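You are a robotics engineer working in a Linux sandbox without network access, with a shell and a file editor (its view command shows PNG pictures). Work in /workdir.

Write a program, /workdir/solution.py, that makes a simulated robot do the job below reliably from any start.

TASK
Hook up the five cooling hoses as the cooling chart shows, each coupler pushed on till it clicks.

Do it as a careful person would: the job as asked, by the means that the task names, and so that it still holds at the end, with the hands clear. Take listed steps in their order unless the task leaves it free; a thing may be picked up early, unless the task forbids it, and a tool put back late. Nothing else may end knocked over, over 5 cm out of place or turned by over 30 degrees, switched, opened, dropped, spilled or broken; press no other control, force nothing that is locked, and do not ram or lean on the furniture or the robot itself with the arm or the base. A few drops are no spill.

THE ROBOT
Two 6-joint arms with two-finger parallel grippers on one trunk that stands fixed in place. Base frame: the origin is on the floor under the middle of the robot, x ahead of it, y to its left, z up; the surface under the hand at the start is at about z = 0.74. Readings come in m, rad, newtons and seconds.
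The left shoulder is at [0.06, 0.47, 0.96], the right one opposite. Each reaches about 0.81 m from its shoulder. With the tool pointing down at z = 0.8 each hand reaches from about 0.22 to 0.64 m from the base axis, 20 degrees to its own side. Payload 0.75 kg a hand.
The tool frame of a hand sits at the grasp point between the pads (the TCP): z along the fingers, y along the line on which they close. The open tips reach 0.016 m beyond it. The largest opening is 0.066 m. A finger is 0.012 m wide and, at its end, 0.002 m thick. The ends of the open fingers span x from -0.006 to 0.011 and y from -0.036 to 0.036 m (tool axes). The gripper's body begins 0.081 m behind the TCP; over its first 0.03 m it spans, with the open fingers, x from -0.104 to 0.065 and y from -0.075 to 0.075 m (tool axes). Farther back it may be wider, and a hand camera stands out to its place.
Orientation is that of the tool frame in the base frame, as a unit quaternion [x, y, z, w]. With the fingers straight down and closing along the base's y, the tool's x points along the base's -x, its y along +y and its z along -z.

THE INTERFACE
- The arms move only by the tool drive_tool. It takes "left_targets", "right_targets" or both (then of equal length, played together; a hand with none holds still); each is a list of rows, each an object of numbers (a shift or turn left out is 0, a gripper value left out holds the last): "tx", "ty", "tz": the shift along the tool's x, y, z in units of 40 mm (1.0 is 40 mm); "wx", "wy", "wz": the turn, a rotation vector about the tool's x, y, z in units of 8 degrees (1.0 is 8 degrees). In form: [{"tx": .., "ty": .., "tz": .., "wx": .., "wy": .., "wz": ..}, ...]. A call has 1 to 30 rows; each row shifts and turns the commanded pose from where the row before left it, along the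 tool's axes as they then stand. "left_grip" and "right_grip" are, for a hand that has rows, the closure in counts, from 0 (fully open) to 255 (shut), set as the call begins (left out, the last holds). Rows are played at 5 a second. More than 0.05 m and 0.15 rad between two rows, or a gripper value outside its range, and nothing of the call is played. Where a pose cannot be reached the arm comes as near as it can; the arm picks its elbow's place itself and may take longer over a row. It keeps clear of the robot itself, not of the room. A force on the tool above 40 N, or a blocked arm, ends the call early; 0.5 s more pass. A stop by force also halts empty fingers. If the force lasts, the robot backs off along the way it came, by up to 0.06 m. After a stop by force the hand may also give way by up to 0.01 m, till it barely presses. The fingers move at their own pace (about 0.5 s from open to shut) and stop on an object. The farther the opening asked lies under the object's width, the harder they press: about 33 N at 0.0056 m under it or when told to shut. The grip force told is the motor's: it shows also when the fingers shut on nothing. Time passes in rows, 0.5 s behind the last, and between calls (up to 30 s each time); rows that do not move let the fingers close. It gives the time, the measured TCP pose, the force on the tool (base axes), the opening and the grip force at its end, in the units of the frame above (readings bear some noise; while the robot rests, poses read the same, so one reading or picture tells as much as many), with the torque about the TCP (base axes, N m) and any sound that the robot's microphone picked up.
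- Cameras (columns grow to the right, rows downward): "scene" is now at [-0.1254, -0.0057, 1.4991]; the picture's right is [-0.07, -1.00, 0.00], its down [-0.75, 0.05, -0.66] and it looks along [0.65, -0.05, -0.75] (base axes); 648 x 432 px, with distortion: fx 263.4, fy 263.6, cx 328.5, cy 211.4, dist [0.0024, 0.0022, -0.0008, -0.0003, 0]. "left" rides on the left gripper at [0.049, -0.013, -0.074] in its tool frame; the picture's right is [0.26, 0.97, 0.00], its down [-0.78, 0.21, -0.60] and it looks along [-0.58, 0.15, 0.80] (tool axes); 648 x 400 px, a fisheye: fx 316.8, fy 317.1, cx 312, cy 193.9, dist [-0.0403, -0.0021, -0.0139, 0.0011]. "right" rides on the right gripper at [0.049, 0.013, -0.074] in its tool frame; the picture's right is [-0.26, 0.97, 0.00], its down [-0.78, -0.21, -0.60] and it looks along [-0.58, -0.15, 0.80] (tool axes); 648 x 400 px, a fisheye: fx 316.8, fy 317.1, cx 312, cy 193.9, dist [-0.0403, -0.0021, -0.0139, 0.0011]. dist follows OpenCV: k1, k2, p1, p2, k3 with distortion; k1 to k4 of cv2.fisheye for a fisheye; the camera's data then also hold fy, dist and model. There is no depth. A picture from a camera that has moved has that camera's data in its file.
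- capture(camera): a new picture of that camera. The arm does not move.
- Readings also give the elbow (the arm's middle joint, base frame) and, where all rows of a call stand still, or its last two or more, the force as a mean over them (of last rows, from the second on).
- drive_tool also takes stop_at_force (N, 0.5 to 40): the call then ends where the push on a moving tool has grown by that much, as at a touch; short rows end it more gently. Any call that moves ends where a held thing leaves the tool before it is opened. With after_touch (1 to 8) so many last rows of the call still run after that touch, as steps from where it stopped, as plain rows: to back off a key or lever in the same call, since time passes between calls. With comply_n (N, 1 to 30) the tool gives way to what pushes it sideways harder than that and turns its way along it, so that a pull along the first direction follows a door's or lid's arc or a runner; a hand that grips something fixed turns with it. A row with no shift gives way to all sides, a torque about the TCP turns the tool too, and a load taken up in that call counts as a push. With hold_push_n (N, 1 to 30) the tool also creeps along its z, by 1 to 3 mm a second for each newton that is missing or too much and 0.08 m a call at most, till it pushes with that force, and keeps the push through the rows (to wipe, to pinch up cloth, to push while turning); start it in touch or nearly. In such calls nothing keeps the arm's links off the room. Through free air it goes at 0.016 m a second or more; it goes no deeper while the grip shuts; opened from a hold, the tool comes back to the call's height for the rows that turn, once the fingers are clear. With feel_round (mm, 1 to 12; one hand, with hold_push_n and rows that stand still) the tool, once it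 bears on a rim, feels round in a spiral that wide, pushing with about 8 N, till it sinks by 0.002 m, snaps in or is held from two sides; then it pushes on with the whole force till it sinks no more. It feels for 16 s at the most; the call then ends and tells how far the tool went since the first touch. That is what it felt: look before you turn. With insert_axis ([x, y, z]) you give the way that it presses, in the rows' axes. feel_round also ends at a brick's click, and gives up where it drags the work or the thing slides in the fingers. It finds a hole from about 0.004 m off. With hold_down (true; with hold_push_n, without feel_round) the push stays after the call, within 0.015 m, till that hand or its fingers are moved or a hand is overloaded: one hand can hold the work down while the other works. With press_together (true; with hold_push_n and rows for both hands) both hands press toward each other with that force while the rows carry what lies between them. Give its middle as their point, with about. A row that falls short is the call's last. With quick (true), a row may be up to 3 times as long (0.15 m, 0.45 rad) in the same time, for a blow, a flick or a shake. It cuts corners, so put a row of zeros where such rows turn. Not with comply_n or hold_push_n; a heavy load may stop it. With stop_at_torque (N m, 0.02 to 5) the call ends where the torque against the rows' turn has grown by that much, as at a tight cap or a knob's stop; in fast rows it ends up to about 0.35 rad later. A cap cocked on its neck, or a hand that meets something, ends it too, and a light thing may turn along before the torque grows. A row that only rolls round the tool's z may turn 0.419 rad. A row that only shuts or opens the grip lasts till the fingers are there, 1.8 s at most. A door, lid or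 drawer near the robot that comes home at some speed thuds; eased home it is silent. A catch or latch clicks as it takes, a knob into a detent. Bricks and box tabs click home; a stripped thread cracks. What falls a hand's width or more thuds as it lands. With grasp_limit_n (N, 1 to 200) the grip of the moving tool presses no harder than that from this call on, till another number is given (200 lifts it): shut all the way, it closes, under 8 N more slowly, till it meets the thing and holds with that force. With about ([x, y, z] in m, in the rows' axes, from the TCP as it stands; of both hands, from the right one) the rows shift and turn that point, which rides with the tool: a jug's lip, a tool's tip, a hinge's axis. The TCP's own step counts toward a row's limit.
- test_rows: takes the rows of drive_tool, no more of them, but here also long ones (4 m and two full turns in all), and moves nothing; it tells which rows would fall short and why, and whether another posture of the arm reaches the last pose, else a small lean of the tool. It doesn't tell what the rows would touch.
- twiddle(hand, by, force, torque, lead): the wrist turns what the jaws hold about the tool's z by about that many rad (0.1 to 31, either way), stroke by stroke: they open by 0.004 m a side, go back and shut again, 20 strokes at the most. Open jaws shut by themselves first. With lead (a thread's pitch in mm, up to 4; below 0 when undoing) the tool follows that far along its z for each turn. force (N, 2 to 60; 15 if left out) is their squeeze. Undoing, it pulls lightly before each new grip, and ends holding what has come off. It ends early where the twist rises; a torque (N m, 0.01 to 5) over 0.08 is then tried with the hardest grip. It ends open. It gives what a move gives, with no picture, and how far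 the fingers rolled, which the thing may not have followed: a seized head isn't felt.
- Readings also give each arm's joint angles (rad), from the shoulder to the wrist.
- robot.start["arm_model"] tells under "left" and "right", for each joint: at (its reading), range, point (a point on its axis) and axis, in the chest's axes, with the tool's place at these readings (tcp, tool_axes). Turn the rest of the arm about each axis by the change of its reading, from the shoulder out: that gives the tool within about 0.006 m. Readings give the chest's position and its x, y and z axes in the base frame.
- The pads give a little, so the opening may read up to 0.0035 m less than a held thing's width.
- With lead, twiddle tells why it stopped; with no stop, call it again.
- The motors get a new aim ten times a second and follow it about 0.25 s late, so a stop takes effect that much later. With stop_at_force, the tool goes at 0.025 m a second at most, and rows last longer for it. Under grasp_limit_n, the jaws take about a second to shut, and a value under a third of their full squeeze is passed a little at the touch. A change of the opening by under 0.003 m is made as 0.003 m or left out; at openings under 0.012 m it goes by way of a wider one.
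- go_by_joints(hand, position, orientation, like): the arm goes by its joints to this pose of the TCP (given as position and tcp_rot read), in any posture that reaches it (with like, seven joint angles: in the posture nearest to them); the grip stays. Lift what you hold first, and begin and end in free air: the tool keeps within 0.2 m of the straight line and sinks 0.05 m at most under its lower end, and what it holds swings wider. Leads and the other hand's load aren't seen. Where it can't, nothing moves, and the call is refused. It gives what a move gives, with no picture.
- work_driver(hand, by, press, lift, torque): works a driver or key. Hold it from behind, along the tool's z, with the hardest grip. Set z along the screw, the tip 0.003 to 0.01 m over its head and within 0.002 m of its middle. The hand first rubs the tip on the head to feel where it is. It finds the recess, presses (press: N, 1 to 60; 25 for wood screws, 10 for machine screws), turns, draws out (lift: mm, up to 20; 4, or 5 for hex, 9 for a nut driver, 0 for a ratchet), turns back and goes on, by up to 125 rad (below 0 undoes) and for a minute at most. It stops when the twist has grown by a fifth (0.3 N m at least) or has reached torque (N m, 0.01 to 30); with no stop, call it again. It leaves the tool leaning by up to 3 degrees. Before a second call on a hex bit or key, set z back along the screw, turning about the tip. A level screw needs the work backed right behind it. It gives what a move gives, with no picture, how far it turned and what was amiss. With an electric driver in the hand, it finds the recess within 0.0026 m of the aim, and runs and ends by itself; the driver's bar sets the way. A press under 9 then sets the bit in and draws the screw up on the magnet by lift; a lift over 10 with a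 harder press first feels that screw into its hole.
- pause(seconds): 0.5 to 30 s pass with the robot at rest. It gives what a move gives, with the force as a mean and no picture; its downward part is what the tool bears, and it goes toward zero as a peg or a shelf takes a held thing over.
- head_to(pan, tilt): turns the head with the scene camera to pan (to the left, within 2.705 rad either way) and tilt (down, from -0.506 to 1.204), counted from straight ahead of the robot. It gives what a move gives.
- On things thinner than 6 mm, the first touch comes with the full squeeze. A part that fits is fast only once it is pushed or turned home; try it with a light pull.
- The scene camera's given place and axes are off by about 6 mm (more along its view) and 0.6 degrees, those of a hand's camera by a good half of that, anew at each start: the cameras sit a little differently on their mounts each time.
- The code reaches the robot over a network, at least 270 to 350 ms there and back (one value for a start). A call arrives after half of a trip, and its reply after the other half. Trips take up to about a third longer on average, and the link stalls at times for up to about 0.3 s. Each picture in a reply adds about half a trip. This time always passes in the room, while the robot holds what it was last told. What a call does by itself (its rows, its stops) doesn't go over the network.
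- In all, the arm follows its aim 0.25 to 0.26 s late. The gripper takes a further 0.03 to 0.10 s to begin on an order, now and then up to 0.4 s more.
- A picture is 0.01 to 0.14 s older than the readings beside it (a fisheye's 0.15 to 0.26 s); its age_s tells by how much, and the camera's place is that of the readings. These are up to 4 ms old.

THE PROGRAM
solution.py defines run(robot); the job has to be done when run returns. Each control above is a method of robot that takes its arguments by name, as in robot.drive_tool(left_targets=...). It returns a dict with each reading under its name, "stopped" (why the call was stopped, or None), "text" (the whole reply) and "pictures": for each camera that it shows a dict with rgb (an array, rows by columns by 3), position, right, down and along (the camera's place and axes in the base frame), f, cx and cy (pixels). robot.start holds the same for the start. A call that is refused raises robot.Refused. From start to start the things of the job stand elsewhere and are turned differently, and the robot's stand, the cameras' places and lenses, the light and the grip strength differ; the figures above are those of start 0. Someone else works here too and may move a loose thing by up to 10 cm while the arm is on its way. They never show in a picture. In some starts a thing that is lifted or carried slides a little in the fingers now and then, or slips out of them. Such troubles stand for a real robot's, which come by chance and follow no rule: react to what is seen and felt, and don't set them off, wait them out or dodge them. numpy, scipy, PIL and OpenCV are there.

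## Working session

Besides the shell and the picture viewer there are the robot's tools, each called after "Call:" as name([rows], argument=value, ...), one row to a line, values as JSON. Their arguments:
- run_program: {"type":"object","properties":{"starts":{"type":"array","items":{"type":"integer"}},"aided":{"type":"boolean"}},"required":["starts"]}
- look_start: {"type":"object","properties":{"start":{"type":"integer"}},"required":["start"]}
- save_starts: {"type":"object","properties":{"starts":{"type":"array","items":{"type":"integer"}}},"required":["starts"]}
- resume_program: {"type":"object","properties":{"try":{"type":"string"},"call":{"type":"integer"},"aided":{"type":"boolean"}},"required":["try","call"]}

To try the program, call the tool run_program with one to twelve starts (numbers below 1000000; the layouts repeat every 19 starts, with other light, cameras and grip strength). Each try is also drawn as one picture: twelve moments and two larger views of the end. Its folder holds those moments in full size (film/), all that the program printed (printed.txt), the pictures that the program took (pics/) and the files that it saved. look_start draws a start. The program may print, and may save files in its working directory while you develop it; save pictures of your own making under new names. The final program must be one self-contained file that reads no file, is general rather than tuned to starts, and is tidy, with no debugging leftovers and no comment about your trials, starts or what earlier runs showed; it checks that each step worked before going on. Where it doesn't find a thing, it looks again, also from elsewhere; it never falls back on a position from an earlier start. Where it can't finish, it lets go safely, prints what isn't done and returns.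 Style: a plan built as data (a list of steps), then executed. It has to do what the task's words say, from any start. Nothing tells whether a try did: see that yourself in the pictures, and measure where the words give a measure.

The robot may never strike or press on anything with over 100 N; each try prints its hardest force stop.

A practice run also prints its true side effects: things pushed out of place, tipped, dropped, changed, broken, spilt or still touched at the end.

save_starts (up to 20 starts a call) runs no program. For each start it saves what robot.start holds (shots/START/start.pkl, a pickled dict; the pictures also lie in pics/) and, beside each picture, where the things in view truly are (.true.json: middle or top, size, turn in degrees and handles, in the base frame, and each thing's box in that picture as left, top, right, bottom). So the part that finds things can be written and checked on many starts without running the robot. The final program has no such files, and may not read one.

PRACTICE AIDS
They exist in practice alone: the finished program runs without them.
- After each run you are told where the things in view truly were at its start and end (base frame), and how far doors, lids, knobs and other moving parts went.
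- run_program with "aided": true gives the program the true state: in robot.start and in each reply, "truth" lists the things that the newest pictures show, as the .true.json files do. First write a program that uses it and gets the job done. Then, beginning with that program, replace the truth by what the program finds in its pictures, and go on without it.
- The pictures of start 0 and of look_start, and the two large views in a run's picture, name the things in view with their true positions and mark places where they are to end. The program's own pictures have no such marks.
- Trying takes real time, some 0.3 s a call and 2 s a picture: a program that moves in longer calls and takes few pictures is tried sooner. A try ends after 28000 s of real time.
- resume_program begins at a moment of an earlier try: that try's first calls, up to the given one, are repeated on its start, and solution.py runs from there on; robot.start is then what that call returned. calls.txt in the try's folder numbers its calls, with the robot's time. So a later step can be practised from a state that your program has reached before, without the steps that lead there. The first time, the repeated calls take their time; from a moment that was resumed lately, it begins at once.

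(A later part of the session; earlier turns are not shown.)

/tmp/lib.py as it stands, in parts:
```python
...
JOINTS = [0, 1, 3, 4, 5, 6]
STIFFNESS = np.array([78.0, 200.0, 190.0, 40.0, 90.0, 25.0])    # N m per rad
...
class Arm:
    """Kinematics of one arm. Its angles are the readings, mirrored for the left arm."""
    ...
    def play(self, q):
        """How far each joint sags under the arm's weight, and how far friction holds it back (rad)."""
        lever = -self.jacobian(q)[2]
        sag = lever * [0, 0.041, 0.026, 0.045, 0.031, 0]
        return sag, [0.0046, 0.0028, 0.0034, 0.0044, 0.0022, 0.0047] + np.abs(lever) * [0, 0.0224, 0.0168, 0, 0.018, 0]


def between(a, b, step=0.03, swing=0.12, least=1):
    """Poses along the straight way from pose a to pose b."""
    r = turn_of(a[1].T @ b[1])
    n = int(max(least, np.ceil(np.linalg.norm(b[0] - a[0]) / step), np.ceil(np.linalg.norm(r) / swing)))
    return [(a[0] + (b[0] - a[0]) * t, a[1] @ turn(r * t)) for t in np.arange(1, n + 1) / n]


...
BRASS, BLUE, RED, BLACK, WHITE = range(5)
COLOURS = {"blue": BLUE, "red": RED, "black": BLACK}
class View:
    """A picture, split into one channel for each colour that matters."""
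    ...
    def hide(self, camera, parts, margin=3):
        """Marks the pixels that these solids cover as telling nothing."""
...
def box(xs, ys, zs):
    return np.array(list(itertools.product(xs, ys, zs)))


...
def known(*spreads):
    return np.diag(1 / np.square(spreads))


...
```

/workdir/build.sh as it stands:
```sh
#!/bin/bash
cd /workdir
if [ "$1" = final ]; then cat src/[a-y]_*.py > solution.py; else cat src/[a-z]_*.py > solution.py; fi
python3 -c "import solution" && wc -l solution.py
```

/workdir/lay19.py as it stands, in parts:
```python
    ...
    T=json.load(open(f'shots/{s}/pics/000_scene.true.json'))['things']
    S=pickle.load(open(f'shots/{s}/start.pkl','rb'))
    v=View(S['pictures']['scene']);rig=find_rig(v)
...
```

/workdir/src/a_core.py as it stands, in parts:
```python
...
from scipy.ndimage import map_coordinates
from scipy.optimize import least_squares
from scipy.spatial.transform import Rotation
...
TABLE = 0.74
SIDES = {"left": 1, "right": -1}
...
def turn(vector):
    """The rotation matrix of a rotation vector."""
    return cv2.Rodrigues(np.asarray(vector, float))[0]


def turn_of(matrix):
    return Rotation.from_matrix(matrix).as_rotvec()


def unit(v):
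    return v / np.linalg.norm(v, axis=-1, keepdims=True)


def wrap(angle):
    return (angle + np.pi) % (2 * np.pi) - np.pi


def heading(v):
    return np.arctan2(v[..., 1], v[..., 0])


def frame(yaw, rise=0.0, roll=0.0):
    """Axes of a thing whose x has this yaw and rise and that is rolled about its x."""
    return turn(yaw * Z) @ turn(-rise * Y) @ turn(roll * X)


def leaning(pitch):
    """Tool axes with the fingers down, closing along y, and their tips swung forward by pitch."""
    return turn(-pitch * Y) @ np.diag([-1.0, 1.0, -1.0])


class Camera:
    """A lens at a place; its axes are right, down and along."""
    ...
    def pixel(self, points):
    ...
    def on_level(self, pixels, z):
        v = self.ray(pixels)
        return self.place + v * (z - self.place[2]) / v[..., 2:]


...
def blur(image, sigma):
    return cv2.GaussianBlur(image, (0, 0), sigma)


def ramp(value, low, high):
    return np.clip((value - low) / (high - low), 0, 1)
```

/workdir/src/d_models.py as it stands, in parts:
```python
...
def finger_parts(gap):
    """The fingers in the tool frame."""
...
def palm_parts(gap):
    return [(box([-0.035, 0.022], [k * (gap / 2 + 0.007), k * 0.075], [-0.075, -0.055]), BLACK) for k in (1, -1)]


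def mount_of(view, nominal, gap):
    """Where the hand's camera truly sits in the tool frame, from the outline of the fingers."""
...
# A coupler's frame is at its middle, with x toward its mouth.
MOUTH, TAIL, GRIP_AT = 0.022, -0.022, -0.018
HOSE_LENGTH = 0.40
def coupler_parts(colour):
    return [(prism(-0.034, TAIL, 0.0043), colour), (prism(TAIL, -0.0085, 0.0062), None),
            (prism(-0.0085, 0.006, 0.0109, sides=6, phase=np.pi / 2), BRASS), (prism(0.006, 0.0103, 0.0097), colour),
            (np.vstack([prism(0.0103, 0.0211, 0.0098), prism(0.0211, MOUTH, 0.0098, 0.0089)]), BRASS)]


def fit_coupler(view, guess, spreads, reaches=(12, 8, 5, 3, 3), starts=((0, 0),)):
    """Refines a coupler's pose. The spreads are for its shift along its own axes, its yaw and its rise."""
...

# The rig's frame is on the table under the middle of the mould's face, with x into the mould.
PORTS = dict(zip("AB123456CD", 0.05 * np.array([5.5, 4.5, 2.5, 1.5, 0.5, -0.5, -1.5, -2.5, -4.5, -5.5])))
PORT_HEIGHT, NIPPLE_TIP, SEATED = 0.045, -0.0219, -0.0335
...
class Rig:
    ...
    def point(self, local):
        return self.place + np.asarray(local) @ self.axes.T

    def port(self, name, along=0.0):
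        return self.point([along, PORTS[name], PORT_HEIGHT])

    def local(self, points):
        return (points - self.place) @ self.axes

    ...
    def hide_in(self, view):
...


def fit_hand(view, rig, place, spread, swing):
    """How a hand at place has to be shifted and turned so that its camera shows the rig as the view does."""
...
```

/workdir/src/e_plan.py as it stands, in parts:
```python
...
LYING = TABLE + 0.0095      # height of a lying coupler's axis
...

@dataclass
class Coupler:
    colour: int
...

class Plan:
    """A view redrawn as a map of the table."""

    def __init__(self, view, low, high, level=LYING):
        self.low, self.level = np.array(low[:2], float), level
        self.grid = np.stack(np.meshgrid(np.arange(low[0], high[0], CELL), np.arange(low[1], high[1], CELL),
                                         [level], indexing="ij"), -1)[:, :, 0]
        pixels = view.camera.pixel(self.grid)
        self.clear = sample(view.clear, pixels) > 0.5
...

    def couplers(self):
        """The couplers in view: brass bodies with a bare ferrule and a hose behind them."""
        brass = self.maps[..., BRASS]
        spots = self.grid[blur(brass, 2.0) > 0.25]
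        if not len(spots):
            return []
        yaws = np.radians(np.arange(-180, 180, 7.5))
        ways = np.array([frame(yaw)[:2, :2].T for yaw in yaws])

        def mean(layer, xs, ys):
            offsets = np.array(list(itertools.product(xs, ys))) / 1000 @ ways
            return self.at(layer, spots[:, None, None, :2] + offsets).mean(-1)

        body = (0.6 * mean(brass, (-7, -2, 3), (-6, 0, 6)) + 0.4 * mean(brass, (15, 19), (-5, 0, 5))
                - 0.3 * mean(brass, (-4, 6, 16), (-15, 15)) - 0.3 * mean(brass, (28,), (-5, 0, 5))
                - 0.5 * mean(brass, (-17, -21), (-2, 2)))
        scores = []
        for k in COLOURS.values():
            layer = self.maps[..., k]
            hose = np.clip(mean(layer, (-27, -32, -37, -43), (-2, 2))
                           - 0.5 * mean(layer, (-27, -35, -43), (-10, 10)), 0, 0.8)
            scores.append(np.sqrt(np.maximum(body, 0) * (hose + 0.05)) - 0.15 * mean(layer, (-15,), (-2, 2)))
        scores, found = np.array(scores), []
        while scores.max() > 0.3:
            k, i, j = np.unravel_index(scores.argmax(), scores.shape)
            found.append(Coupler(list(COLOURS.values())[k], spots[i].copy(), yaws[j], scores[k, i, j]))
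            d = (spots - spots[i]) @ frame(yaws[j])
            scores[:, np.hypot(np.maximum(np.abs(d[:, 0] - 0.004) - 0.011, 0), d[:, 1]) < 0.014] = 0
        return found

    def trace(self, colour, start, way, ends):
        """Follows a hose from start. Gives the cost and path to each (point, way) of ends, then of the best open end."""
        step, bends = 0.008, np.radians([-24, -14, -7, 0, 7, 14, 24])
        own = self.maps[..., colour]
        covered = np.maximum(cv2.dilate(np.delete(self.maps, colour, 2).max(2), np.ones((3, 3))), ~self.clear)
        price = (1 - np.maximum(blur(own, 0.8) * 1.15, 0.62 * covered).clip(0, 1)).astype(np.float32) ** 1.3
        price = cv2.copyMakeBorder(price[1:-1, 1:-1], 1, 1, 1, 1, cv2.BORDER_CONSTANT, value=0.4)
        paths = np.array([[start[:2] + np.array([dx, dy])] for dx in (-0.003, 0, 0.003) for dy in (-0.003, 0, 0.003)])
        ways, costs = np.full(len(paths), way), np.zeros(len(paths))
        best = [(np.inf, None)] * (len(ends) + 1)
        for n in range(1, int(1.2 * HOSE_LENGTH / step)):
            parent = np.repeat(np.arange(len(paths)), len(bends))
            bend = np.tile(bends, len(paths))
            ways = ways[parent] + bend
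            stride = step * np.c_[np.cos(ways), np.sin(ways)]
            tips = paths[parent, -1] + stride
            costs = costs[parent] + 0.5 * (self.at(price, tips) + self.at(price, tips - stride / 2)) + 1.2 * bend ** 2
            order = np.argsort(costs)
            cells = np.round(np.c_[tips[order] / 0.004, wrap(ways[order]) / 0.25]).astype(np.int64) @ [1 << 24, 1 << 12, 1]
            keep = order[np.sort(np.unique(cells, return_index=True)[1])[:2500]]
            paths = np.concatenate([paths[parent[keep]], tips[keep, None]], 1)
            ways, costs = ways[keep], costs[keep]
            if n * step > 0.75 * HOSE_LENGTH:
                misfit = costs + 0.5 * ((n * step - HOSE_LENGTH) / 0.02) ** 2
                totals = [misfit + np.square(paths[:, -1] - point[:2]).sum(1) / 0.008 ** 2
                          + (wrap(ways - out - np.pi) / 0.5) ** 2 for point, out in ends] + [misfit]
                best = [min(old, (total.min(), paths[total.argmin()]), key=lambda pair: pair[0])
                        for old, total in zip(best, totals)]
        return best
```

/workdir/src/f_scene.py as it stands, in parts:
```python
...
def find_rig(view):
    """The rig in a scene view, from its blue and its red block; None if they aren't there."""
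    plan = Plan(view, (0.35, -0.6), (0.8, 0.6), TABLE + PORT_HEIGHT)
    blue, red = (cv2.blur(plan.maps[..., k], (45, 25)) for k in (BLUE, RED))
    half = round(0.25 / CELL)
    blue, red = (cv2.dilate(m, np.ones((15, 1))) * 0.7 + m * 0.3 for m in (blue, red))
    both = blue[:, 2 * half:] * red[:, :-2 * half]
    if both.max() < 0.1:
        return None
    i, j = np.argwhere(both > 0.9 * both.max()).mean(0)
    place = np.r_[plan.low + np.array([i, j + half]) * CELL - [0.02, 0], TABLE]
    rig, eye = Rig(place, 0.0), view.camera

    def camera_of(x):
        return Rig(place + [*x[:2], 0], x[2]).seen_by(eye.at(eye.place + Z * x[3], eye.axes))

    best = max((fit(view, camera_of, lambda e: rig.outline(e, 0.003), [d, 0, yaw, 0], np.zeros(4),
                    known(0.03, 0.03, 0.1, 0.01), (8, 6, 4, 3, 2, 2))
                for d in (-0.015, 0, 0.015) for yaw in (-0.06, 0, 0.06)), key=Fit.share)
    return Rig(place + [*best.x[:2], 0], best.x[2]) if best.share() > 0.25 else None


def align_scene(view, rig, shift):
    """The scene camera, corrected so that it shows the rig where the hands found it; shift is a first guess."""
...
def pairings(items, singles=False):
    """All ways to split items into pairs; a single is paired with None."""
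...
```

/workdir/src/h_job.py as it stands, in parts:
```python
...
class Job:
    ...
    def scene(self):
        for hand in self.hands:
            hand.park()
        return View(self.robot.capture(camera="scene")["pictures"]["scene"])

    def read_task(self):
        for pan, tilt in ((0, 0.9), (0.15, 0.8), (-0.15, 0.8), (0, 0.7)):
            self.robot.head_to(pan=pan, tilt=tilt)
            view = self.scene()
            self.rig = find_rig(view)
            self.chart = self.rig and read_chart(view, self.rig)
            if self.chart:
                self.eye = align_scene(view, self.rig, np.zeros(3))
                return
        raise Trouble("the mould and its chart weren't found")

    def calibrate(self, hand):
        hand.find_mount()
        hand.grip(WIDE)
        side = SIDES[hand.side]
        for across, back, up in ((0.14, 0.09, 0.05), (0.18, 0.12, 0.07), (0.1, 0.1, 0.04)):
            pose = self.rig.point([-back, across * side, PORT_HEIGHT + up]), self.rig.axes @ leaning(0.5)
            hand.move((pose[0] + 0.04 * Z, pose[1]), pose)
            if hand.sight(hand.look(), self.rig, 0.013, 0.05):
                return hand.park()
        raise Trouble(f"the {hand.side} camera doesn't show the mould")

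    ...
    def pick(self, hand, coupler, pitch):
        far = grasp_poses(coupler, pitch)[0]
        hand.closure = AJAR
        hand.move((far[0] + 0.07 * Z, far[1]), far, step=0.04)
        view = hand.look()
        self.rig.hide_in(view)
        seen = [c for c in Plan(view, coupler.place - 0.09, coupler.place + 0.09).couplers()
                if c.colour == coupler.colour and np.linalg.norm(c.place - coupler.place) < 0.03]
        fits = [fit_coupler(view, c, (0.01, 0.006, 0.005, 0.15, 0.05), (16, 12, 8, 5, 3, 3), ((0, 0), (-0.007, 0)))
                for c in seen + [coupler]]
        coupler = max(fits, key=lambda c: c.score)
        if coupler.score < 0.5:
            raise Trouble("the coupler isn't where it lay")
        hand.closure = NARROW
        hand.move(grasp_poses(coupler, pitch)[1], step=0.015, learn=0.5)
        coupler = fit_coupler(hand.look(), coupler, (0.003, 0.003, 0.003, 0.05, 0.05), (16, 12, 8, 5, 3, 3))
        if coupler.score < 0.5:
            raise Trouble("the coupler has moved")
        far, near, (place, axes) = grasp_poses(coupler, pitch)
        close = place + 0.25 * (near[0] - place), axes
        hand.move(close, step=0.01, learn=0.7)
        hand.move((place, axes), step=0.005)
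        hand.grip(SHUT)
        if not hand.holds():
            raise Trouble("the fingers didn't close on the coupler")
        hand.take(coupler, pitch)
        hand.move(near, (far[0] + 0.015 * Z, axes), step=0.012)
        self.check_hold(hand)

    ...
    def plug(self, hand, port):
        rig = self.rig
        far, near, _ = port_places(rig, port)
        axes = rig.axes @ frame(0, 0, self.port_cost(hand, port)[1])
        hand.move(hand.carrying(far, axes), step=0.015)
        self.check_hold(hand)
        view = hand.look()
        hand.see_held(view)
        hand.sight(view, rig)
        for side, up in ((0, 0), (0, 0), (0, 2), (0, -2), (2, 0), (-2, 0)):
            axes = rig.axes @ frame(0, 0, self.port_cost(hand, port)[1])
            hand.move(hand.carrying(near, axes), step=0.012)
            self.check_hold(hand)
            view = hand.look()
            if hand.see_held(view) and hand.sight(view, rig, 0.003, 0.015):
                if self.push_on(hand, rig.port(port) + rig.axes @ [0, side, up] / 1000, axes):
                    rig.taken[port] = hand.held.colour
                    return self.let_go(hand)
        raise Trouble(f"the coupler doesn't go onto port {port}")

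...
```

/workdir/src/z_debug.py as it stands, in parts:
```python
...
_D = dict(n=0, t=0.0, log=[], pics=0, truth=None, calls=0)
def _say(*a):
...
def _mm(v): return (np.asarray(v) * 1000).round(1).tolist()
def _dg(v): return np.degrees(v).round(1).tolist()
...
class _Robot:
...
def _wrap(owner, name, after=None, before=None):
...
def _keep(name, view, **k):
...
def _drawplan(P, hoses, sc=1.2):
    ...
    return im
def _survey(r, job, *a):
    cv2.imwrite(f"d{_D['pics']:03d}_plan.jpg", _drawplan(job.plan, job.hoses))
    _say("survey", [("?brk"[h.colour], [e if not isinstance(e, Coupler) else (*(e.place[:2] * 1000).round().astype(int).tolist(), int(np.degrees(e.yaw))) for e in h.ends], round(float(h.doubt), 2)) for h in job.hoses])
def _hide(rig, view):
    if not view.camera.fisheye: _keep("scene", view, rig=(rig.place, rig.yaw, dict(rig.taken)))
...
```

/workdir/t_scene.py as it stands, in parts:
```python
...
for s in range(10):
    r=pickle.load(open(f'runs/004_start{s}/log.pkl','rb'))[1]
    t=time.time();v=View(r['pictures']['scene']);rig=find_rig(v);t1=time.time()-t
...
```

```bash
cd /workdir && cp -r src src_v1 && python3 - <<'E'
import re
s=open('src/a_core.py').read()
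s=s.replace("from scipy.optimize import least_squares","from scipy.optimize import linear_sum_assignment")
open('src/a_core.py','w').write(s)

s=open('src/d_models.py').read()
s=s.replace("MOUTH, TAIL, GRIP_AT = 0.022, -0.022, -0.018","MOUTH, TAIL = 0.022, -0.022")
s=s.replace('''# The rig's frame is on the table''','''def hose_colour(view, coupler):
    """The colour of the hose just behind a coupler."""
    pixels = view.camera.pixel([coupler.point(along) for along in np.arange(-0.034, -0.026, 0.001)])
    blue, red = (np.median(view.at(pixels, kind)[0]) for kind in (BLUE, RED))
    return BLACK if max(blue, red) < 0.3 else BLUE if blue > red else RED


# The rig's frame is on the table''')
open('src/d_models.py','w').write(s)

s=open('src/e_plan.py').read()
s=s.replace("class Plan:","class TableMap:")
a=s.index('    def couplers(self):'); b=s.index('        brass = self.maps[..., BRASS]')
s=s[:a]+'''    def couplers(self, colours):
        """Couplers of these colours, as far as they are in view: brass, then a bare ferrule, then a hose."""
'''+s[b:]
a=s.index('        scores = []\n'); b=s.index('    def trace(')
s=s[:a]+'''        scores = np.zeros((len(COLOURS) + 1,) + body.shape)
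        for k in COLOURS.values():
            layer = self.maps[..., k]
            hose = np.clip(mean(layer, (-27, -32, -37, -43), (-2, 2))
                           - 0.5 * mean(layer, (-27, -35, -43), (-10, 10)), 0, 0.8)
            scores[k] = np.sqrt(np.maximum(body, 0) * (hose + 0.05)) - 0.15 * mean(layer, (-15,), (-2, 2))
        found = []
        while scores.max() > 0.33:
            _, i, j = np.unravel_index(scores.argmax(), scores.shape)
            d = (spots - spots[i]) @ frame(yaws[j])
            same = np.flatnonzero(np.hypot(np.maximum(np.abs(d[:, 0] - 0.004) - 0.011, 0), d[:, 1]) < 0.016)
            best = [np.unravel_index(scores[k, same].argmax(), (len(same), len(yaws))) for k in colours]
            found.append([Coupler(k, spots[same[i]].copy(), yaws[j], scores[k, same[i], j])
                          for k, (i, j) in zip(colours, best)])
            scores[:, same] = 0
        gains = np.array([[max(c.score - 0.33, 0) for c in row] for row in found]).reshape(len(found), len(colours))
        return [found[i][j] for i, j in zip(*linear_sum_assignment(-gains)) if gains[i, j] > 0]

'''+s[b:]
open('src/e_plan.py','w').write(s)

s=open('src/f_scene.py').read()
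s=s.replace('plan = Plan(view, (0.35, -0.6), (0.8, 0.6), TABLE + PORT_HEIGHT)','table = TableMap(view, (0.35, -0.6), (0.8, 0.6), TABLE + PORT_HEIGHT)').replace('cv2.blur(plan.maps','cv2.blur(table.maps').replace('np.r_[plan.low','np.r_[table.low')
a=s.index('@dataclass\nclass Hose:')
s=s[:a]+'''@dataclass(eq=False)
class Hose:
    colour: int
    ends: list          # each a loose Coupler, the name of the port that it is on, or None if it isn't seen
    path: np.ndarray    # from the first end to the second
    doubt: float = 0.0  # near 0 if no other way of pairing the ends comes into question

    @property
    def ports(self):
        return [end for end in self.ends if isinstance(end, str)]

    @property
    def loose(self):
        return [end for end in self.ends if isinstance(end, Coupler)]

    def path_from(self, end):
        return self.path if end is self.ends[0] else self.path[::-1]

    def opens(self, end):
        """1 if the hose's bend lies to the left of this end as it points ahead, else -1."""
        return -1 if wrap(np.diff(heading(np.diff(self.path_from(end), axis=0)))).sum() > 0 else 1

    def points(self):
        """Points that cover the hose and its loose couplers."""
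        return np.vstack([self.path] + [c.place + box([-0.014, -0.004, 0.006, 0.016], [-0.005, 0.005], [0])
                                        @ frame(c.yaw).T for c in self.loose])


def in_space(path, camera, plugged):
    """A path on the map as points in space. A hose droops from each end that is plugged in."""
    run = np.linspace(0, HOSE_LENGTH, len(path))
    from_port = np.minimum(run if plugged[0] else np.inf, run[::-1] if plugged[1] else np.full(len(run), np.inf))
    heights = 0.005 + (PORT_HEIGHT - 0.005) * np.cos(np.pi / 2 * np.minimum(from_port / 0.22, 1)) ** 2
    return camera.on_level(camera.pixel(np.c_[path, np.full(len(path), LYING)]), TABLE + heights[:, None])


def find_hoses(table, camera, rig, chart):
    """The chart's hoses on a map, each with its ends."""
    def tail(end):
        if isinstance(end, Coupler):
            return end.point(TAIL), end.yaw + np.pi
        a, b = camera.on_level(camera.pixel([rig.port(end, SEATED + TAIL - d) for d in (0, 0.01)]), LYING)
        return a, heading(b - a)

    def hose(colour, ends, path, doubt):
        return Hose(colour, ends, in_space(path, camera, [isinstance(end, str) for end in ends]), doubt)

    hoses, halves = [], []
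    for colour, a, b in chart:
        if a in rig.taken and b in rig.taken:
            path = table.trace(colour, *tail(a), [tail(b)])[0][1]
            hoses.append(hose(colour, [a, b], path, 0.0))
        else:
            halves += [port for port in (a, b) if port in rig.taken]
    loose = table.couplers([colour for colour, *ports in chart for port in ports if port not in rig.taken])
    for colour in COLOURS.values():
        ends = [port for port in halves if rig.taken[port] == colour] + [c for c in loose if c.colour == colour]
        tails = [tail(end) for end in ends]
        traces = [table.trace(colour, *start, tails) for start in tails]

        def link(i, j):
            if j is None:
                return traces[i][-1][0] + 6, traces[i][-1][1]
            there, back = traces[i][j], traces[j][i]
            return there if there[0] <= back[0] else (back[0], back[1][::-1])

        options = sorted((sum(link(*pair)[0] for pair in pairs), n, pairs)
                         for n, pairs in enumerate(pairings(list(range(len(ends))), True)))
        least, _, pairs = options[0]
        for i, j in pairs:
            rivals = [cost for cost, _, other in options
                      if any(b is not None and (a, b) != (i, j) and {a, b} & {i, j} for a, b in other)]
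            doubt = np.exp((least - min(rivals, default=np.inf)) / 2)
            hoses.append(hose(colour, [ends[i], None if j is None else ends[j]], link(i, j)[1], doubt))
    return hoses


def lies_under(table, hose, other):
    """How surely, from 0 to 1, a hose lies under another one."""
    apart = np.linalg.norm(hose.path[:, None, :2] - other.points()[:, :2], axis=-1).min(1)
    if apart.min() > 0.008:
        return 0.0
    if hose.colour == other.colour:
        return 0.3

    def hidden(a, b):
        points = np.linspace(a.path[:-1], a.path[1:], 4, endpoint=False).reshape(-1, 3)
        near = np.linalg.norm(points[:, None, :2] - b.points()[:, :2], axis=-1).min(1) < 0.007
        own, theirs = (table.at(table.maps[..., h.colour], points[near]) for h in (a, b))
        return np.maximum(theirs - own, 0).sum() + 0.2

    under, over = hidden(hose, other), hidden(other, hose)
    return under / (under + over)
'''
open('src/f_scene.py','w').write(s)
E
cat > src/g_hand.py <<'E'


# --------------------------------------------------------------------- hands

WIDE, AJAR, NARROW, SLIT, SHUT = 60, 120, 148, 170, 255     # openings of about 50, 35, 28, 22 and 0 mm
PADS = np.array([0.0045, 0, 0.011])     # where the pads take hold, in the tool frame
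GRIP_AT = -0.0195                       # on the ferrule, so that the fingers can push on the hexagon's back
WAIST_TORQUE = 8.8                      # N m; the arm counts as blocked a little over this


class Trouble(Exception):
    """A step did not work."""


class Grasp:
    """A coupler in the fingers. Its pose is given in the tool's frame with the tool's pitch taken out."""

    def __init__(self, coupler, pitch):
        self.pitch = pitch
        place = leaning(pitch) @ PADS - frame(0, coupler.rise)[:, 0] * GRIP_AT
        self.coupler = Coupler(coupler.colour, place, 0.0, rise=coupler.rise)

    def tool(self, place, axes):
        """The tool pose that gives the coupler this place and these axes."""
        level = axes @ frame(self.coupler.yaw, self.coupler.rise).T
        return place - level @ self.coupler.place, level @ leaning(self.pitch)

    def load(self, place, axes):
        """The coupler's place and axes at a tool pose."""
        level = axes @ leaning(self.pitch).T
        return place + level @ self.coupler.place, level @ self.coupler.axes


class Hand:
    """An arm with its gripper and camera.

    Poses are (place, axes) as the tool truly stands among the things; shift and twist lead from the
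    readings to these. The soft joints are commanded past their goals by their sag and friction.
    """

    def __init__(self, robot, side):
        self.robot, self.side, self.arm = robot, side, Arm(robot.start, side)
        self.shift, self.twist = np.zeros(3), np.eye(3)
        self.way = np.zeros(6)          # the way that each joint went last
        self.trim = np.zeros(3)         # added to goals, against what the model of the joints leaves out
        self.closure, self.sounds, self.parked, self.grasp = 0, "", False, None
        self.read(robot.start)
        self.aim, self.goal = self.reading, self.q
        place, axes = self.reading
        camera = Camera(robot.start["pictures"][side])
        self.mount = camera.at(axes.T @ (camera.place - place), axes.T @ camera.axes)

    def read(self, reply):
        self.q = np.array(reply[self.side + "_joint angles"])[JOINTS] * self.arm.mirror
        self.reading, self.gap = self.arm.pose(self.q), reply[self.side + "_finger_gap"]
        self.sounds += str(reply.get("heard") or "")

    @property
    def pose(self):
        return self.reading[0] + self.shift, self.twist @ self.reading[1]

    @property
    def load(self):
        return self.grasp.load(*self.pose)

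    def as_read(self, pose):
        return pose[0] - self.shift, self.twist.T @ pose[1]

    def angles(self, pose):
        return self.arm.angles(*self.as_read((pose[0] + self.trim, pose[1])))

    def strain(self, poses):
        return self.arm.strain([self.as_read(pose) for pose in poses])

    def drive(self, commands):
        """Plays commanded joint angles as rows. Tells whether they ran to their end."""
        poses = [self.aim]
        for q in commands:
            poses += between(poses[-1], self.arm.pose(q), 0.045, 0.14)
        rows = [dict(zip(("tx", "ty", "tz", "wx", "wy", "wz"),
                         map(float, [*a[1].T @ (b[0] - a[0]) / 0.04, *turn_of(a[1].T @ b[1]) / np.radians(8)])))
                for a, b in zip(poses, poses[1:])]
        self.aim, self.parked = poses[-1], False
        for first in range(0, len(rows), 30):
            reply = self.robot.drive_tool(**{f"{self.side}_targets": rows[first:first + 30],
                                             f"{self.side}_grip": self.closure})
            self.read(reply)
            if reply["stopped"]:
                self.aim, self.goal = self.arm.pose(self.q - self.arm.play(self.q)[0]), self.q
                return False
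        return True

    def command(self, q):
        """The command that takes the joints on to these angles."""
        moved = np.abs(q - self.goal) > 0.001
        self.way, self.goal = np.where(moved, np.sign(q - self.goal), self.way), np.where(moved, q, self.goal)
        sag, friction = self.arm.play(q)
        return q - sag + self.way * friction

    def route(self, poses, step):
        """Joint angles that lead through the poses: the tool goes straight while its joints turn evenly."""
        goals, here, q = [], self.arm.pose(self.goal)[0], self.goal
        for pose in poses:
            there, goal = pose[0] + self.trim - self.shift, self.angles(pose)
            count = int(max(np.linalg.norm(there - here) / step, np.abs(goal - q).max() / (5 * step))) + 1
            goals += [self.arm.angles(here + (there - here) * t, self.arm.pose(q + (goal - q) * t)[1])
                      for t in np.arange(1, count + 1) / count]
            here, q = there, goal
        return goals

    def move(self, *poses, step=0.025, learn=0.0):
        """Goes through the poses; the trim takes up the share learn of the miss at the last one."""
        ran = self.drive([self.command(q) for q in self.route(poses, step)])
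        miss = poses[-1][0] - self.pose[0]
        if self.grasp and not (ran and self.holds()):
            raise Trouble("the coupler slipped or caught on something")
        if not ran or np.linalg.norm(miss) > 0.035:
            raise Trouble(f"the {self.side} hand was held up")
        self.trim = np.clip(self.trim + learn * miss, -0.015, 0.015)

    def press(self, pose, force):
        """Holds the tool at a pose and bears on the held coupler with a force.

        What the waist can't give of it comes from a push along the arm, whose side part the nipple takes.
        """
        q, (place, _) = self.angles(pose), self.load
        jacobian = self.arm.jacobian(q)
        lever = self.twist.T @ (place + 0.015 * self.load[1][:, 0] - self.pose[0])

        def torques(f):
            return jacobian.T @ np.r_[self.twist.T @ f, np.cross(lever, self.twist.T @ f)]

        waist = torques(force)[0]
        beyond = waist - np.clip(waist, -WAIST_TORQUE, WAIST_TORQUE)
        sag, friction = self.arm.play(q)
        self.way, self.goal = np.sign(np.linalg.solve(jacobian, np.r_[force, 0, 0, 0])), q
        command = q - sag + self.way * friction + torques(force - Y * beyond / torques(Y)[0]) / STIFFNESS
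        return self.drive(np.linspace(self.arm.angles(*self.aim), command, 4)[1:])

    def grip(self, closure):
        self.closure = closure
        self.drive([self.arm.angles(*self.aim)] * 2)

    def holds(self):
        """Whether the shut fingers stand on a ferrule."""
        return 0.0095 < self.gap < 0.0145

    def jump(self, place, axes):
        """Goes through free air to a pose as read."""
        q = self.arm.angles(place, axes)
        self.read(self.robot.go_by_joints(hand=self.side, position=place.tolist(),
                                          orientation=Rotation.from_matrix(axes).as_quat().tolist(),
                                          like=np.insert(q * self.arm.mirror, 2, 0.0).tolist()))
        self.aim, self.goal, self.trim, self.parked = (place, axes), self.q, np.zeros(3), False

    def park(self):
        """Rises and goes where it is out of the way of the other hand and of the scene camera."""
        if self.parked:
            return
        home = np.array([0.3, 0.5 * SIDES[self.side], TABLE + 0.31]), leaning(0)
        place, axes = self.reading
        if place[2] < TABLE + 0.14:
            raised = self.arm.angles(np.r_[place[:2], TABLE + 0.18], axes)
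            self.drive(np.linspace(self.q, np.r_[raised[:3], self.q[3:]], 6)[1:])
        try:
            self.jump(*home)
        except self.robot.Refused:
            self.drive(np.linspace(self.q, self.arm.angles(*home), 15)[1:])
        self.parked = True

    def look(self):
        view = View(self.robot.capture(camera=self.side)["pictures"][self.side])
        view.hide(self.mount, finger_parts(self.gap) + palm_parts(self.gap))
        place, axes = self.pose
        view.camera = view.camera.at(place + axes @ self.mount.place, axes @ self.mount.axes)
        return view

    def find_mount(self):
        """Finds where the camera truly sits, looking at the fingers against the table."""
        for side, height in ((0.42, 0.16), (0.47, 0.12), (0.3, 0.2)):
            self.jump(np.array([0.45, side * SIDES[self.side], TABLE + height]), leaning(0.17))
            self.grip(AJAR)
            view = View(self.robot.capture(camera=self.side)["pictures"][self.side])
            mount, share = mount_of(view, self.mount, self.gap)
            if share > 0.6:
                self.mount = mount
                return
        raise Trouble(f"the {self.side} camera doesn't show its fingers")

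    def sight(self, view, rig, spread=0.005, swing=0.025):
        """Corrects the pose by a view of the rig. Tells whether the rig was recognised."""
        found = fit_hand(view, rig, self.pose[0], spread, swing)
        if found.share() > 0.5:
            self.shift, self.twist = self.shift + found.x[:3], turn(found.x[3:]) @ self.twist
        return found.share() > 0.5

    def see_held(self, view):
        """Finds how the coupler sits in the fingers and hides it in the view. Tells whether it was found."""
        eye, tool, held = view.camera, leaning(self.grasp.pitch), self.grasp.coupler
        view.camera = eye.at(tool @ self.mount.place, tool @ self.mount.axes)
        found = fit_coupler(view, held, (0.003, 0.0006, 0.003, 0.02, 0.12), starts=((0, 0), (0, -0.15), (0, 0.15)))
        if found.score > 0.45:
            self.grasp.coupler = found
        if hose_colour(view, self.grasp.coupler) != held.colour:
            raise Trouble("the hose in the hand has another colour")
        view.camera = eye
        place, axes = self.load
        view.hide(eye, [(place + corners @ axes.T, None) for corners, _ in coupler_parts(None)])
        return found.score > 0.45
E
cat > src/h_moves.py <<'E'


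# ------------------------------------------------------------- choosing moves

PITCHES = np.radians([30, 20, 40, 10, 0])
ROLLS = np.radians([0, 10, 20, 30])
TOUCH = NIPPLE_TIP - MOUTH      # where a coupler's middle is when its mouth reaches the nipple
CARRY = TABLE + 0.08            # a coupler at this height passes over those that are plugged in
DETOUR = 4.0                    # the cost of taking hold once more
TABLE_SIDE, STAND_FRONT, STAND_TOP = 0.64, 0.18, 0.84
GRIPPER = np.vstack([box([0, 0.01], [-0.015, 0, 0.015], [0.016]), box([-0.014, 0.016], [-0.028, 0, 0.028], [-0.02]),
                     box([-0.028, 0.029], [-0.04, 0, 0.04], [-0.05]), box([0.03, 0.072], [-0.04, 0.04], [-0.09, -0.056]),
                     box([-0.104, -0.02, 0.065], [-0.075, 0, 0.075], [-0.081])])


def grasp_poses(coupler, pitch):
    """The tool poses for a far look, a near look and the grasp."""
    level = frame(coupler.yaw)
    axes = level @ leaning(pitch)
    place = coupler.point(GRIP_AT) - axes @ PADS
    return [(place + level @ offset, axes) for offset in ([-0.03, 0, 0.06], [-0.01, 0, 0.028], [0, 0, 0])]


def port_places(rig, port):
    """A coupler's places for a far look, for a near look and on the nipple."""
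    far = np.r_[rig.port(port, TOUCH - 0.045)[:2], CARRY]
    return far, rig.port(port, TOUCH - 0.02) - 0.007 * Z, rig.port(port, SEATED)


def port_roll(hand, grasp, rig, port):
    """The least strain of plugging in at a port, and the roll about the nipple that gives it."""
    return min((hand.strain([grasp.tool(place, rig.axes @ frame(0, 0, roll)) for place in port_places(rig, port)])
                + 3 * roll ** 2, roll) for roll in -SIDES[hand.side] * ROLLS)


def hanging(hand, grasp, spot):
    """The least strain, and the held coupler's place and axes, to hang the hose's other end just over a spot."""
    yaw, options = 0.8 * heading(spot - hand.arm.shoulder), []
    for rise in np.radians([55, 68, 40]) - grasp.pitch:
        place = np.r_[spot[:2], TABLE + 0.39 + 0.052 * rise] + frame(yaw)[:, 0] * (0.078 - 0.045 * rise)
        strain = hand.strain([grasp.tool(place + up * Z, frame(yaw, rise)) for up in (0.07, -0.05)])
        options.append((strain + 0.1 * len(options), place, frame(yaw, rise)))
    return min(options, key=lambda option: option[0])


def laid_hose(held, side, width):
    """How a hose comes to lie when it is let down with its hanging end so far to one side of the held one."""
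    free = Coupler(held.colour, held.place + frame(held.yaw) @ [-0.02, side * width, 0], held.yaw + side * 3.8 * width)
    t = np.linspace(0, 1, 50)[:, None]
    path = ((1 - t) ** 3 * held.point(TAIL) + 3 * t * (1 - t) ** 2 * held.point(-0.25)
            + 3 * t * t * (1 - t) * free.point(-0.25) + t ** 3 * free.point(TAIL))
    return Hose(held.colour, [held, free], path)


@dataclass
class Move:
    """What one hand does with one coupler, as a list of (step, arguments)."""
    cost: float = np.inf
    hand: Hand = None
    steps: tuple = ()


def cheapest(moves):
    return min(moves, key=lambda move: move.cost, default=Move())


class Planner:
    """Chooses the next move for the hoses as they lie.

    A hose is lifted by one end till it hangs free, and let down in front of its ports with that end going
    onto the first one; then its other end is plugged in. Loose hoses that it would cover are first laid aside.
    """

    def __init__(self, rig, hands, table, hoses, todo, failures):
        self.rig, self.hands, self.hoses, self.todo, self.failures = rig, hands, hoses, todo, failures
        self.loose = [hose for hose in hoses if not hose.ports]
        self.under = {hose: {other: lies_under(table, hose, other) for other in self.loose if other is not hose}
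                      for hose in self.loose}
        self.known = {}

    def remember(self, function, *key):
        if (function, key) not in self.known:
            self.known[function, key] = function(*key)
        return self.known[function, key]

    def obstacles(self, but):
        seated = [self.rig.port(port, along) for port in self.rig.taken for along in (-0.05, -0.04, -0.03, -0.02)]
        return np.vstack([hose.points() for hose in self.hoses if hose is not but] + seated + [np.zeros(3)])

    def crowding(self, coupler, hose, slack=None):
        """How much other hoses are in the fingers' way at a coupler; with slack, at one that is yet to be laid."""
        points = self.remember(self.obstacles, hose)
        if slack is None:
            points = np.vstack([points, hose.path_from(coupler)[10:]] + [c.place for c in hose.loose if c is not coupler])
        x, y, _ = ((points - coupler.point(GRIP_AT)) @ frame(coupler.yaw)).T
        height, front = points[:, 2] - TABLE, 0.014 if slack is None else 0.045
        room = np.max([np.abs(y) - 0.016 - 0.35 * height, x - front, -x - 0.014 - 0.8 * height], axis=0).min() - 0.0045
        return 6 * ramp(room, 0.008 + (slack or 0), -0.008) ** 2

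    def reach(self, hand, coupler, pitch):
        """The cost of having the fingers at a lying coupler; infinite if the gripper would meet the rig or the stand."""
        poses = grasp_poses(coupler, pitch)
        points = np.vstack([place + GRIPPER @ axes.T for place, axes in poses])
        x, y, z = self.rig.local(points).T
        on_rig = (np.abs(y) < 0.315) & (((x > -0.026) & (z > 0.03) & (z < 0.06)) | ((x > -0.006) & (z < 0.1)))
        on_stand = (points[:, 0] < STAND_FRONT + 0.015) & (points[:, 2] < STAND_TOP + 0.015)
        return np.inf if (on_rig | on_stand).any() else hand.strain(poses) + (pitch - PITCHES[0]) ** 2

    def picks(self, hose, coupler):
        """The ways to take a coupler, as (cost, hand, pitch)."""
        cost = self.crowding(coupler, hose) + 5 * sum(self.under.get(hose, {}).values())
        failed = [(hand, pitch) for hand, place, pitch in self.failures
                  if not isinstance(place, str) and np.linalg.norm(place[:2] - coupler.place[:2]) < 0.015]
        ways = [(cost + len(failed) + 2 * failed.count((hand, pitch)) + self.reach(hand, coupler, pitch), hand, pitch)
                for hand in self.hands for pitch in PITCHES]
        return [way for way in ways if way[0] < np.inf]

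    def plugging(self, hand, pitch, port):
        lever = abs(self.rig.port(port)[1] - hand.arm.shoulder[1])
        if lever > 0.53:
            return np.inf
        failed = sum(who is hand and isinstance(what, str) and what == port for who, what, _ in self.failures)
        strain = port_roll(hand, Grasp(Coupler(BRASS, np.zeros(3), 0.0), pitch), self.rig, port)[0]
        return strain + 6 * ramp(lever, 0.44, 0.52) ** 2 + 1.5 * failed

    def onward(self, spot, port):
        """The cost of taking a coupler from a spot where it is yet to be laid to a port."""
        return min(self.remember(self.plugging, hand, pitch, port) + self.reach(hand, spot, pitch)
                   for hand in self.hands for pitch in PITCHES[:3])

    def finish(self, hose, port):
        """Takes the free end of a hose that is plugged in to its port, or to where another grasp can."""
        coupler, root = hose.loose[0], self.rig.port(hose.ports[0], SEATED)
        picks = self.picks(hose, coupler)
        direct = cheapest(Move(cost + self.remember(self.plugging, hand, pitch, port), hand,
                               (("pick", coupler, pitch), ("plug", port))) for cost, hand, pitch in picks)
        if hose.doubt < 0.2 and direct.cost < min((cost for cost, _, _ in picks), default=0) + DETOUR:
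            return direct
        moves = [direct] * (hose.doubt < 0.2)
        for back, aside, yaw in itertools.product((0.1, 0.14, 0.18), np.arange(-0.1, 0.11, 0.025), (-0.4, 0, 0.4)):
            spot = Coupler(hose.colour, self.rig.point([-back, PORTS[port] + aside, LYING - TABLE]), yaw)
            if 0.07 < np.linalg.norm(spot.place - root) < 0.3 and np.linalg.norm(spot.place - coupler.place) > 0.02:
                then = DETOUR + self.crowding(spot, hose, 0.008) + self.onward(spot, port) + abs(aside)
                moves += [Move(cost + then + self.reach(hand, spot, pitch), hand, (("pick", coupler, pitch), ("put_down", spot)))
                          for cost, hand, pitch in picks if then < np.inf]
        return cheapest(moves)

    def landing(self, hose, hand, pitch, first, second):
        """The cost of plugging one end in at the first port, and the spot to let the other end down on."""
        cost, span = self.remember(self.plugging, hand, pitch, first), PORTS[second] - PORTS[first]
        options = [(np.inf, None)]
        for back, width in itertools.product((0.09, 0.115), np.arange(0.08, min(abs(span) + 0.035, 0.21), 0.02)):
            if cost < np.inf:
                held = Coupler(hose.colour, self.rig.point([0.02 - back, PORTS[first], LYING - TABLE]), self.rig.yaw)
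                spot = laid_hose(held, np.sign(span), width).ends[1]
                options.append((cost + hanging(hand, Grasp(held, pitch), spot.place)[0] + self.crowding(spot, hose, 0.025)
                                + min(self.onward(spot, second), DETOUR) + 2 * abs(width - 0.12), spot))
        return min(options, key=lambda option: option[0])

    def start(self, hose, entry, like=None):
        """Lifts a loose hose, lets it down in front of its ports and plugs the held end in."""
        moves = []
        for coupler in hose.loose:
            picks = self.picks(hose, coupler) if like is None else [
                (self.reach(hand, coupler, pitch), hand, pitch) for hand in self.hands for pitch in PITCHES[:3]]
            for (cost, hand, pitch), (first, second) in itertools.product(picks, (entry[1:], entry[:0:-1])):
                if cost < np.inf:
                    then, spot = self.remember(self.landing, like or hose, hand, pitch, first, second)
                    twisted = hose.opens(coupler) != np.sign(PORTS[second] - PORTS[first])
                    moves.append(Move(cost + then + 2 * DETOUR * twisted, hand, (
                        ("pick", coupler, pitch), ("lift", hose),
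                        ("let_down", spot, port_places(self.rig, first)[0]), ("plug", first))))
        return cheapest(moves)

    def shift(self, hose, judge):
        """Lifts a loose hose and lays it where judge, which prices a hose as it would lie, likes it best."""
        best, others = Move(), [other.points()[:, :2] for other in self.loose if other is not hose]
        for coupler in hose.loose:
            picks, places = sorted(self.picks(hose, coupler), key=lambda way: way[0]), []
            for x, y in itertools.product((0.03, -0.07, -0.1), np.arange(-0.58, 0.59, 0.029)):
                held = Coupler(hose.colour, self.rig.point([x, y, LYING - TABLE]), self.rig.yaw)
                new = laid_hose(held, hose.opens(coupler), 0.11)
                across = np.abs(self.rig.local(new.points())[:, 1])
                if across.max() < TABLE_SIDE - 0.06 and (x < 0 or across.min() > 0.345):
                    apart = [np.linalg.norm(new.path[:, None, :2] - other, axis=-1).min() for other in others]
                    places.append((sum(1.5 * ramp(d, 0.03, 0.01) for d in apart) + 2 * ramp(across.max(), 0.48, 0.58)
                                   + self.crowding(held, hose, 0.008) + self.crowding(new.ends[1], hose, 0.025), new))
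            for clutter, new in sorted(places, key=lambda place: place[0]):
                held, free = new.ends
                ways = [(cost + clutter + self.reach(hand, held, pitch), hand, pitch)
                        for cost, hand, pitch in picks if cost + clutter < best.cost]
                cost, hand, pitch = min(ways, key=lambda way: way[0], default=(np.inf, None, None))
                if cost < best.cost:
                    cost += hanging(hand, Grasp(held, pitch), free.place)[0]
                if cost < best.cost:
                    best = cheapest([best, Move(cost + judge(new), hand, (
                        ("pick", coupler, pitch), ("lift", hose),
                        ("let_down", free, np.r_[held.place[:2], CARRY]), ("put_down", held)))])
        return best

    def intrusion(self, hose, entry):
        """How far a hose reaches into the strip of table that a chart entry needs; below 0 if it stays out."""
        across = self.rig.local(hose.points())[:, 1]
        return min(across.max() - PORTS[entry[2]], PORTS[entry[1]] - across.min()) + 0.03

    def aside(self, hose, entry):
        """Lays a hose out of the way, on the side of its own ports if it can."""
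        home = sum(PORTS[a] + PORTS[b] for colour, a, b in self.todo if colour == hose.colour)

        def judge(new):
            if self.intrusion(new, entry) > -0.025:
                return np.inf
            return (2 * any(self.intrusion(new, other) > -0.025 for other in self.todo)
                    + 2 * (home * self.rig.local(new.path)[:, 1].mean() < -1e-3))

        return self.shift(hose, judge)

    def next_move(self, entry):
        colour, a, b = entry
        for hose in self.hoses:
            if hose.ports in ([a], [b]):
                if not hose.loose:
                    raise Trouble(f"the free end of the hose on port {hose.ports[0]} isn't in sight")
                return self.finish(hose, b if hose.ports == [a] else a)
        mine = [hose for hose in self.loose if hose.colour == colour]
        if not mine:
            raise Trouble(f"no hose for {a}-{b} is in sight")
        hose = min(mine, key=lambda h: (PORTS[a] + PORTS[b]) * self.rig.local(h.path)[:, 1].mean())
        blocking = [other for other in self.loose if other is not hose and self.intrusion(other, entry) > 0]
        above = [other for other in self.loose if other not in blocking
                 and any(self.under[h].get(other, 0) > 0.65 for h in blocking or [hose])]
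        moves = [self.aside(other, entry) for other in blocking + above]
        if not blocking:
            moves.append(self.start(hose, entry))
            if moves[-1].cost > DETOUR:
                moves.append(self.shift(hose, lambda new: DETOUR + self.start(new, entry, hose).cost))
        return cheapest(moves)
E
cat > src/i_job.py <<'E'


# ----------------------------------------------------------------------- job

HEAD_POSES = ((0, 0.9), (0.2, 0.8), (-0.2, 0.8), (0, 1.05))
MOVES_PER_HOSE = 22


class Job:
    def __init__(self, robot):
        self.robot = robot
        self.hands = [Hand(robot, side) for side in SIDES]
        self.rig = self.chart = self.eye = self.planner = None
        self.failures = []      # (hand, the port or the coupler's place, pitch)

    # -------------------------------------------------------------- looking

    def scene(self):
        for hand in self.hands:
            hand.park()
        return View(self.robot.capture(camera="scene")["pictures"]["scene"])

    def read_chart(self):
        for pan, tilt in HEAD_POSES:
            self.robot.head_to(pan=pan, tilt=tilt)
            view = self.scene()
            self.rig = find_rig(view)
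            self.chart = self.rig and read_chart(view, self.rig)
            if self.chart:
                self.eye = align_scene(view, self.rig, np.zeros(3))
                return
        raise Trouble("the mould and its chart weren't found")

    def calibrate(self, hand):
        """Finds how far the hand truly is from where it is read."""
        hand.find_mount()
        hand.grip(WIDE)
        for across, back, up in ((0.14, 0.09, 0.05), (0.18, 0.12, 0.07), (0.1, 0.1, 0.04)):
            pose = self.rig.point([-back, across * SIDES[hand.side], PORT_HEIGHT + up]), self.rig.axes @ leaning(0.5)
            hand.move((pose[0] + 0.04 * Z, pose[1]), pose)
            if hand.sight(hand.look(), self.rig, 0.013, 0.05):
                return hand.park()
        raise Trouble(f"the {hand.side} camera doesn't show the mould")

    def todo(self):
        return [entry for entry in self.chart if not all(port in self.rig.taken for port in entry[1:])]

    def survey(self):
        view = self.scene()
        view.camera = view.camera.at(self.eye.place, self.eye.axes)
        self.rig.hide_in(view)
        table = TableMap(view, (0.14, self.rig.place[1] - TABLE_SIDE), self.rig.place[:2] + [0.1, TABLE_SIDE])
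        hoses = find_hoses(table, view.camera, self.rig, self.chart)
        self.planner = Planner(self.rig, self.hands, table, hoses, self.todo(), self.failures)

    # ------------------------------------------------------------- handling

    def pick(self, hand, coupler, pitch):
        """Homes in on a lying coupler with two looks, takes it by its ferrule and raises it."""
        self.failures.append((hand, coupler.place, pitch))
        far = grasp_poses(coupler, pitch)[0]
        hand.closure = AJAR
        hand.move((far[0] + 0.07 * Z, far[1]), far, step=0.035)
        view = hand.look()
        self.rig.hide_in(view)
        seen = TableMap(view, coupler.place - 0.08, coupler.place + 0.08).couplers([coupler.colour] * 3)
        fits = [fit_coupler(view, c, (0.01, 0.006, 0.006, 0.15, 0.1), (16, 12, 8, 5, 3, 3), ((0, 0), (-0.007, 0)))
                for c in seen + [coupler] if np.linalg.norm(c.place - coupler.place) < 0.03]
        fits = [c for c in fits if c.score > 0.5 and np.linalg.norm(c.place - coupler.place) < 0.03]
        if not fits:
            raise Trouble("the coupler isn't where it lay")
        coupler = max(fits, key=lambda c: c.score - 10 * np.linalg.norm(c.place - coupler.place))
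        hand.closure = NARROW
        hand.move(grasp_poses(coupler, pitch)[1], step=0.015, learn=0.5)
        coupler = fit_coupler(hand.look(), coupler, (0.003, 0.003, 0.003, 0.05, 0.08), (16, 12, 8, 5, 3, 3))
        if coupler.score < 0.45:
            raise Trouble("the coupler has moved")
        _, near, (place, axes) = grasp_poses(coupler, pitch)
        back = -frame(coupler.yaw)[:, 0]
        hand.closure = SLIT
        hand.move((place + 0.3 * (near[0] - place), axes), step=0.01, learn=0.7)
        for behind in (0, 0.003):
            hand.move((place + behind * back, axes), step=0.005)
            hand.grip(SHUT)
            if hand.gap < 0.016 or behind:
                break
            hand.grip(NARROW)
        if not hand.holds():
            raise Trouble("the fingers didn't close on the ferrule")
        hand.grasp = Grasp(coupler, pitch)
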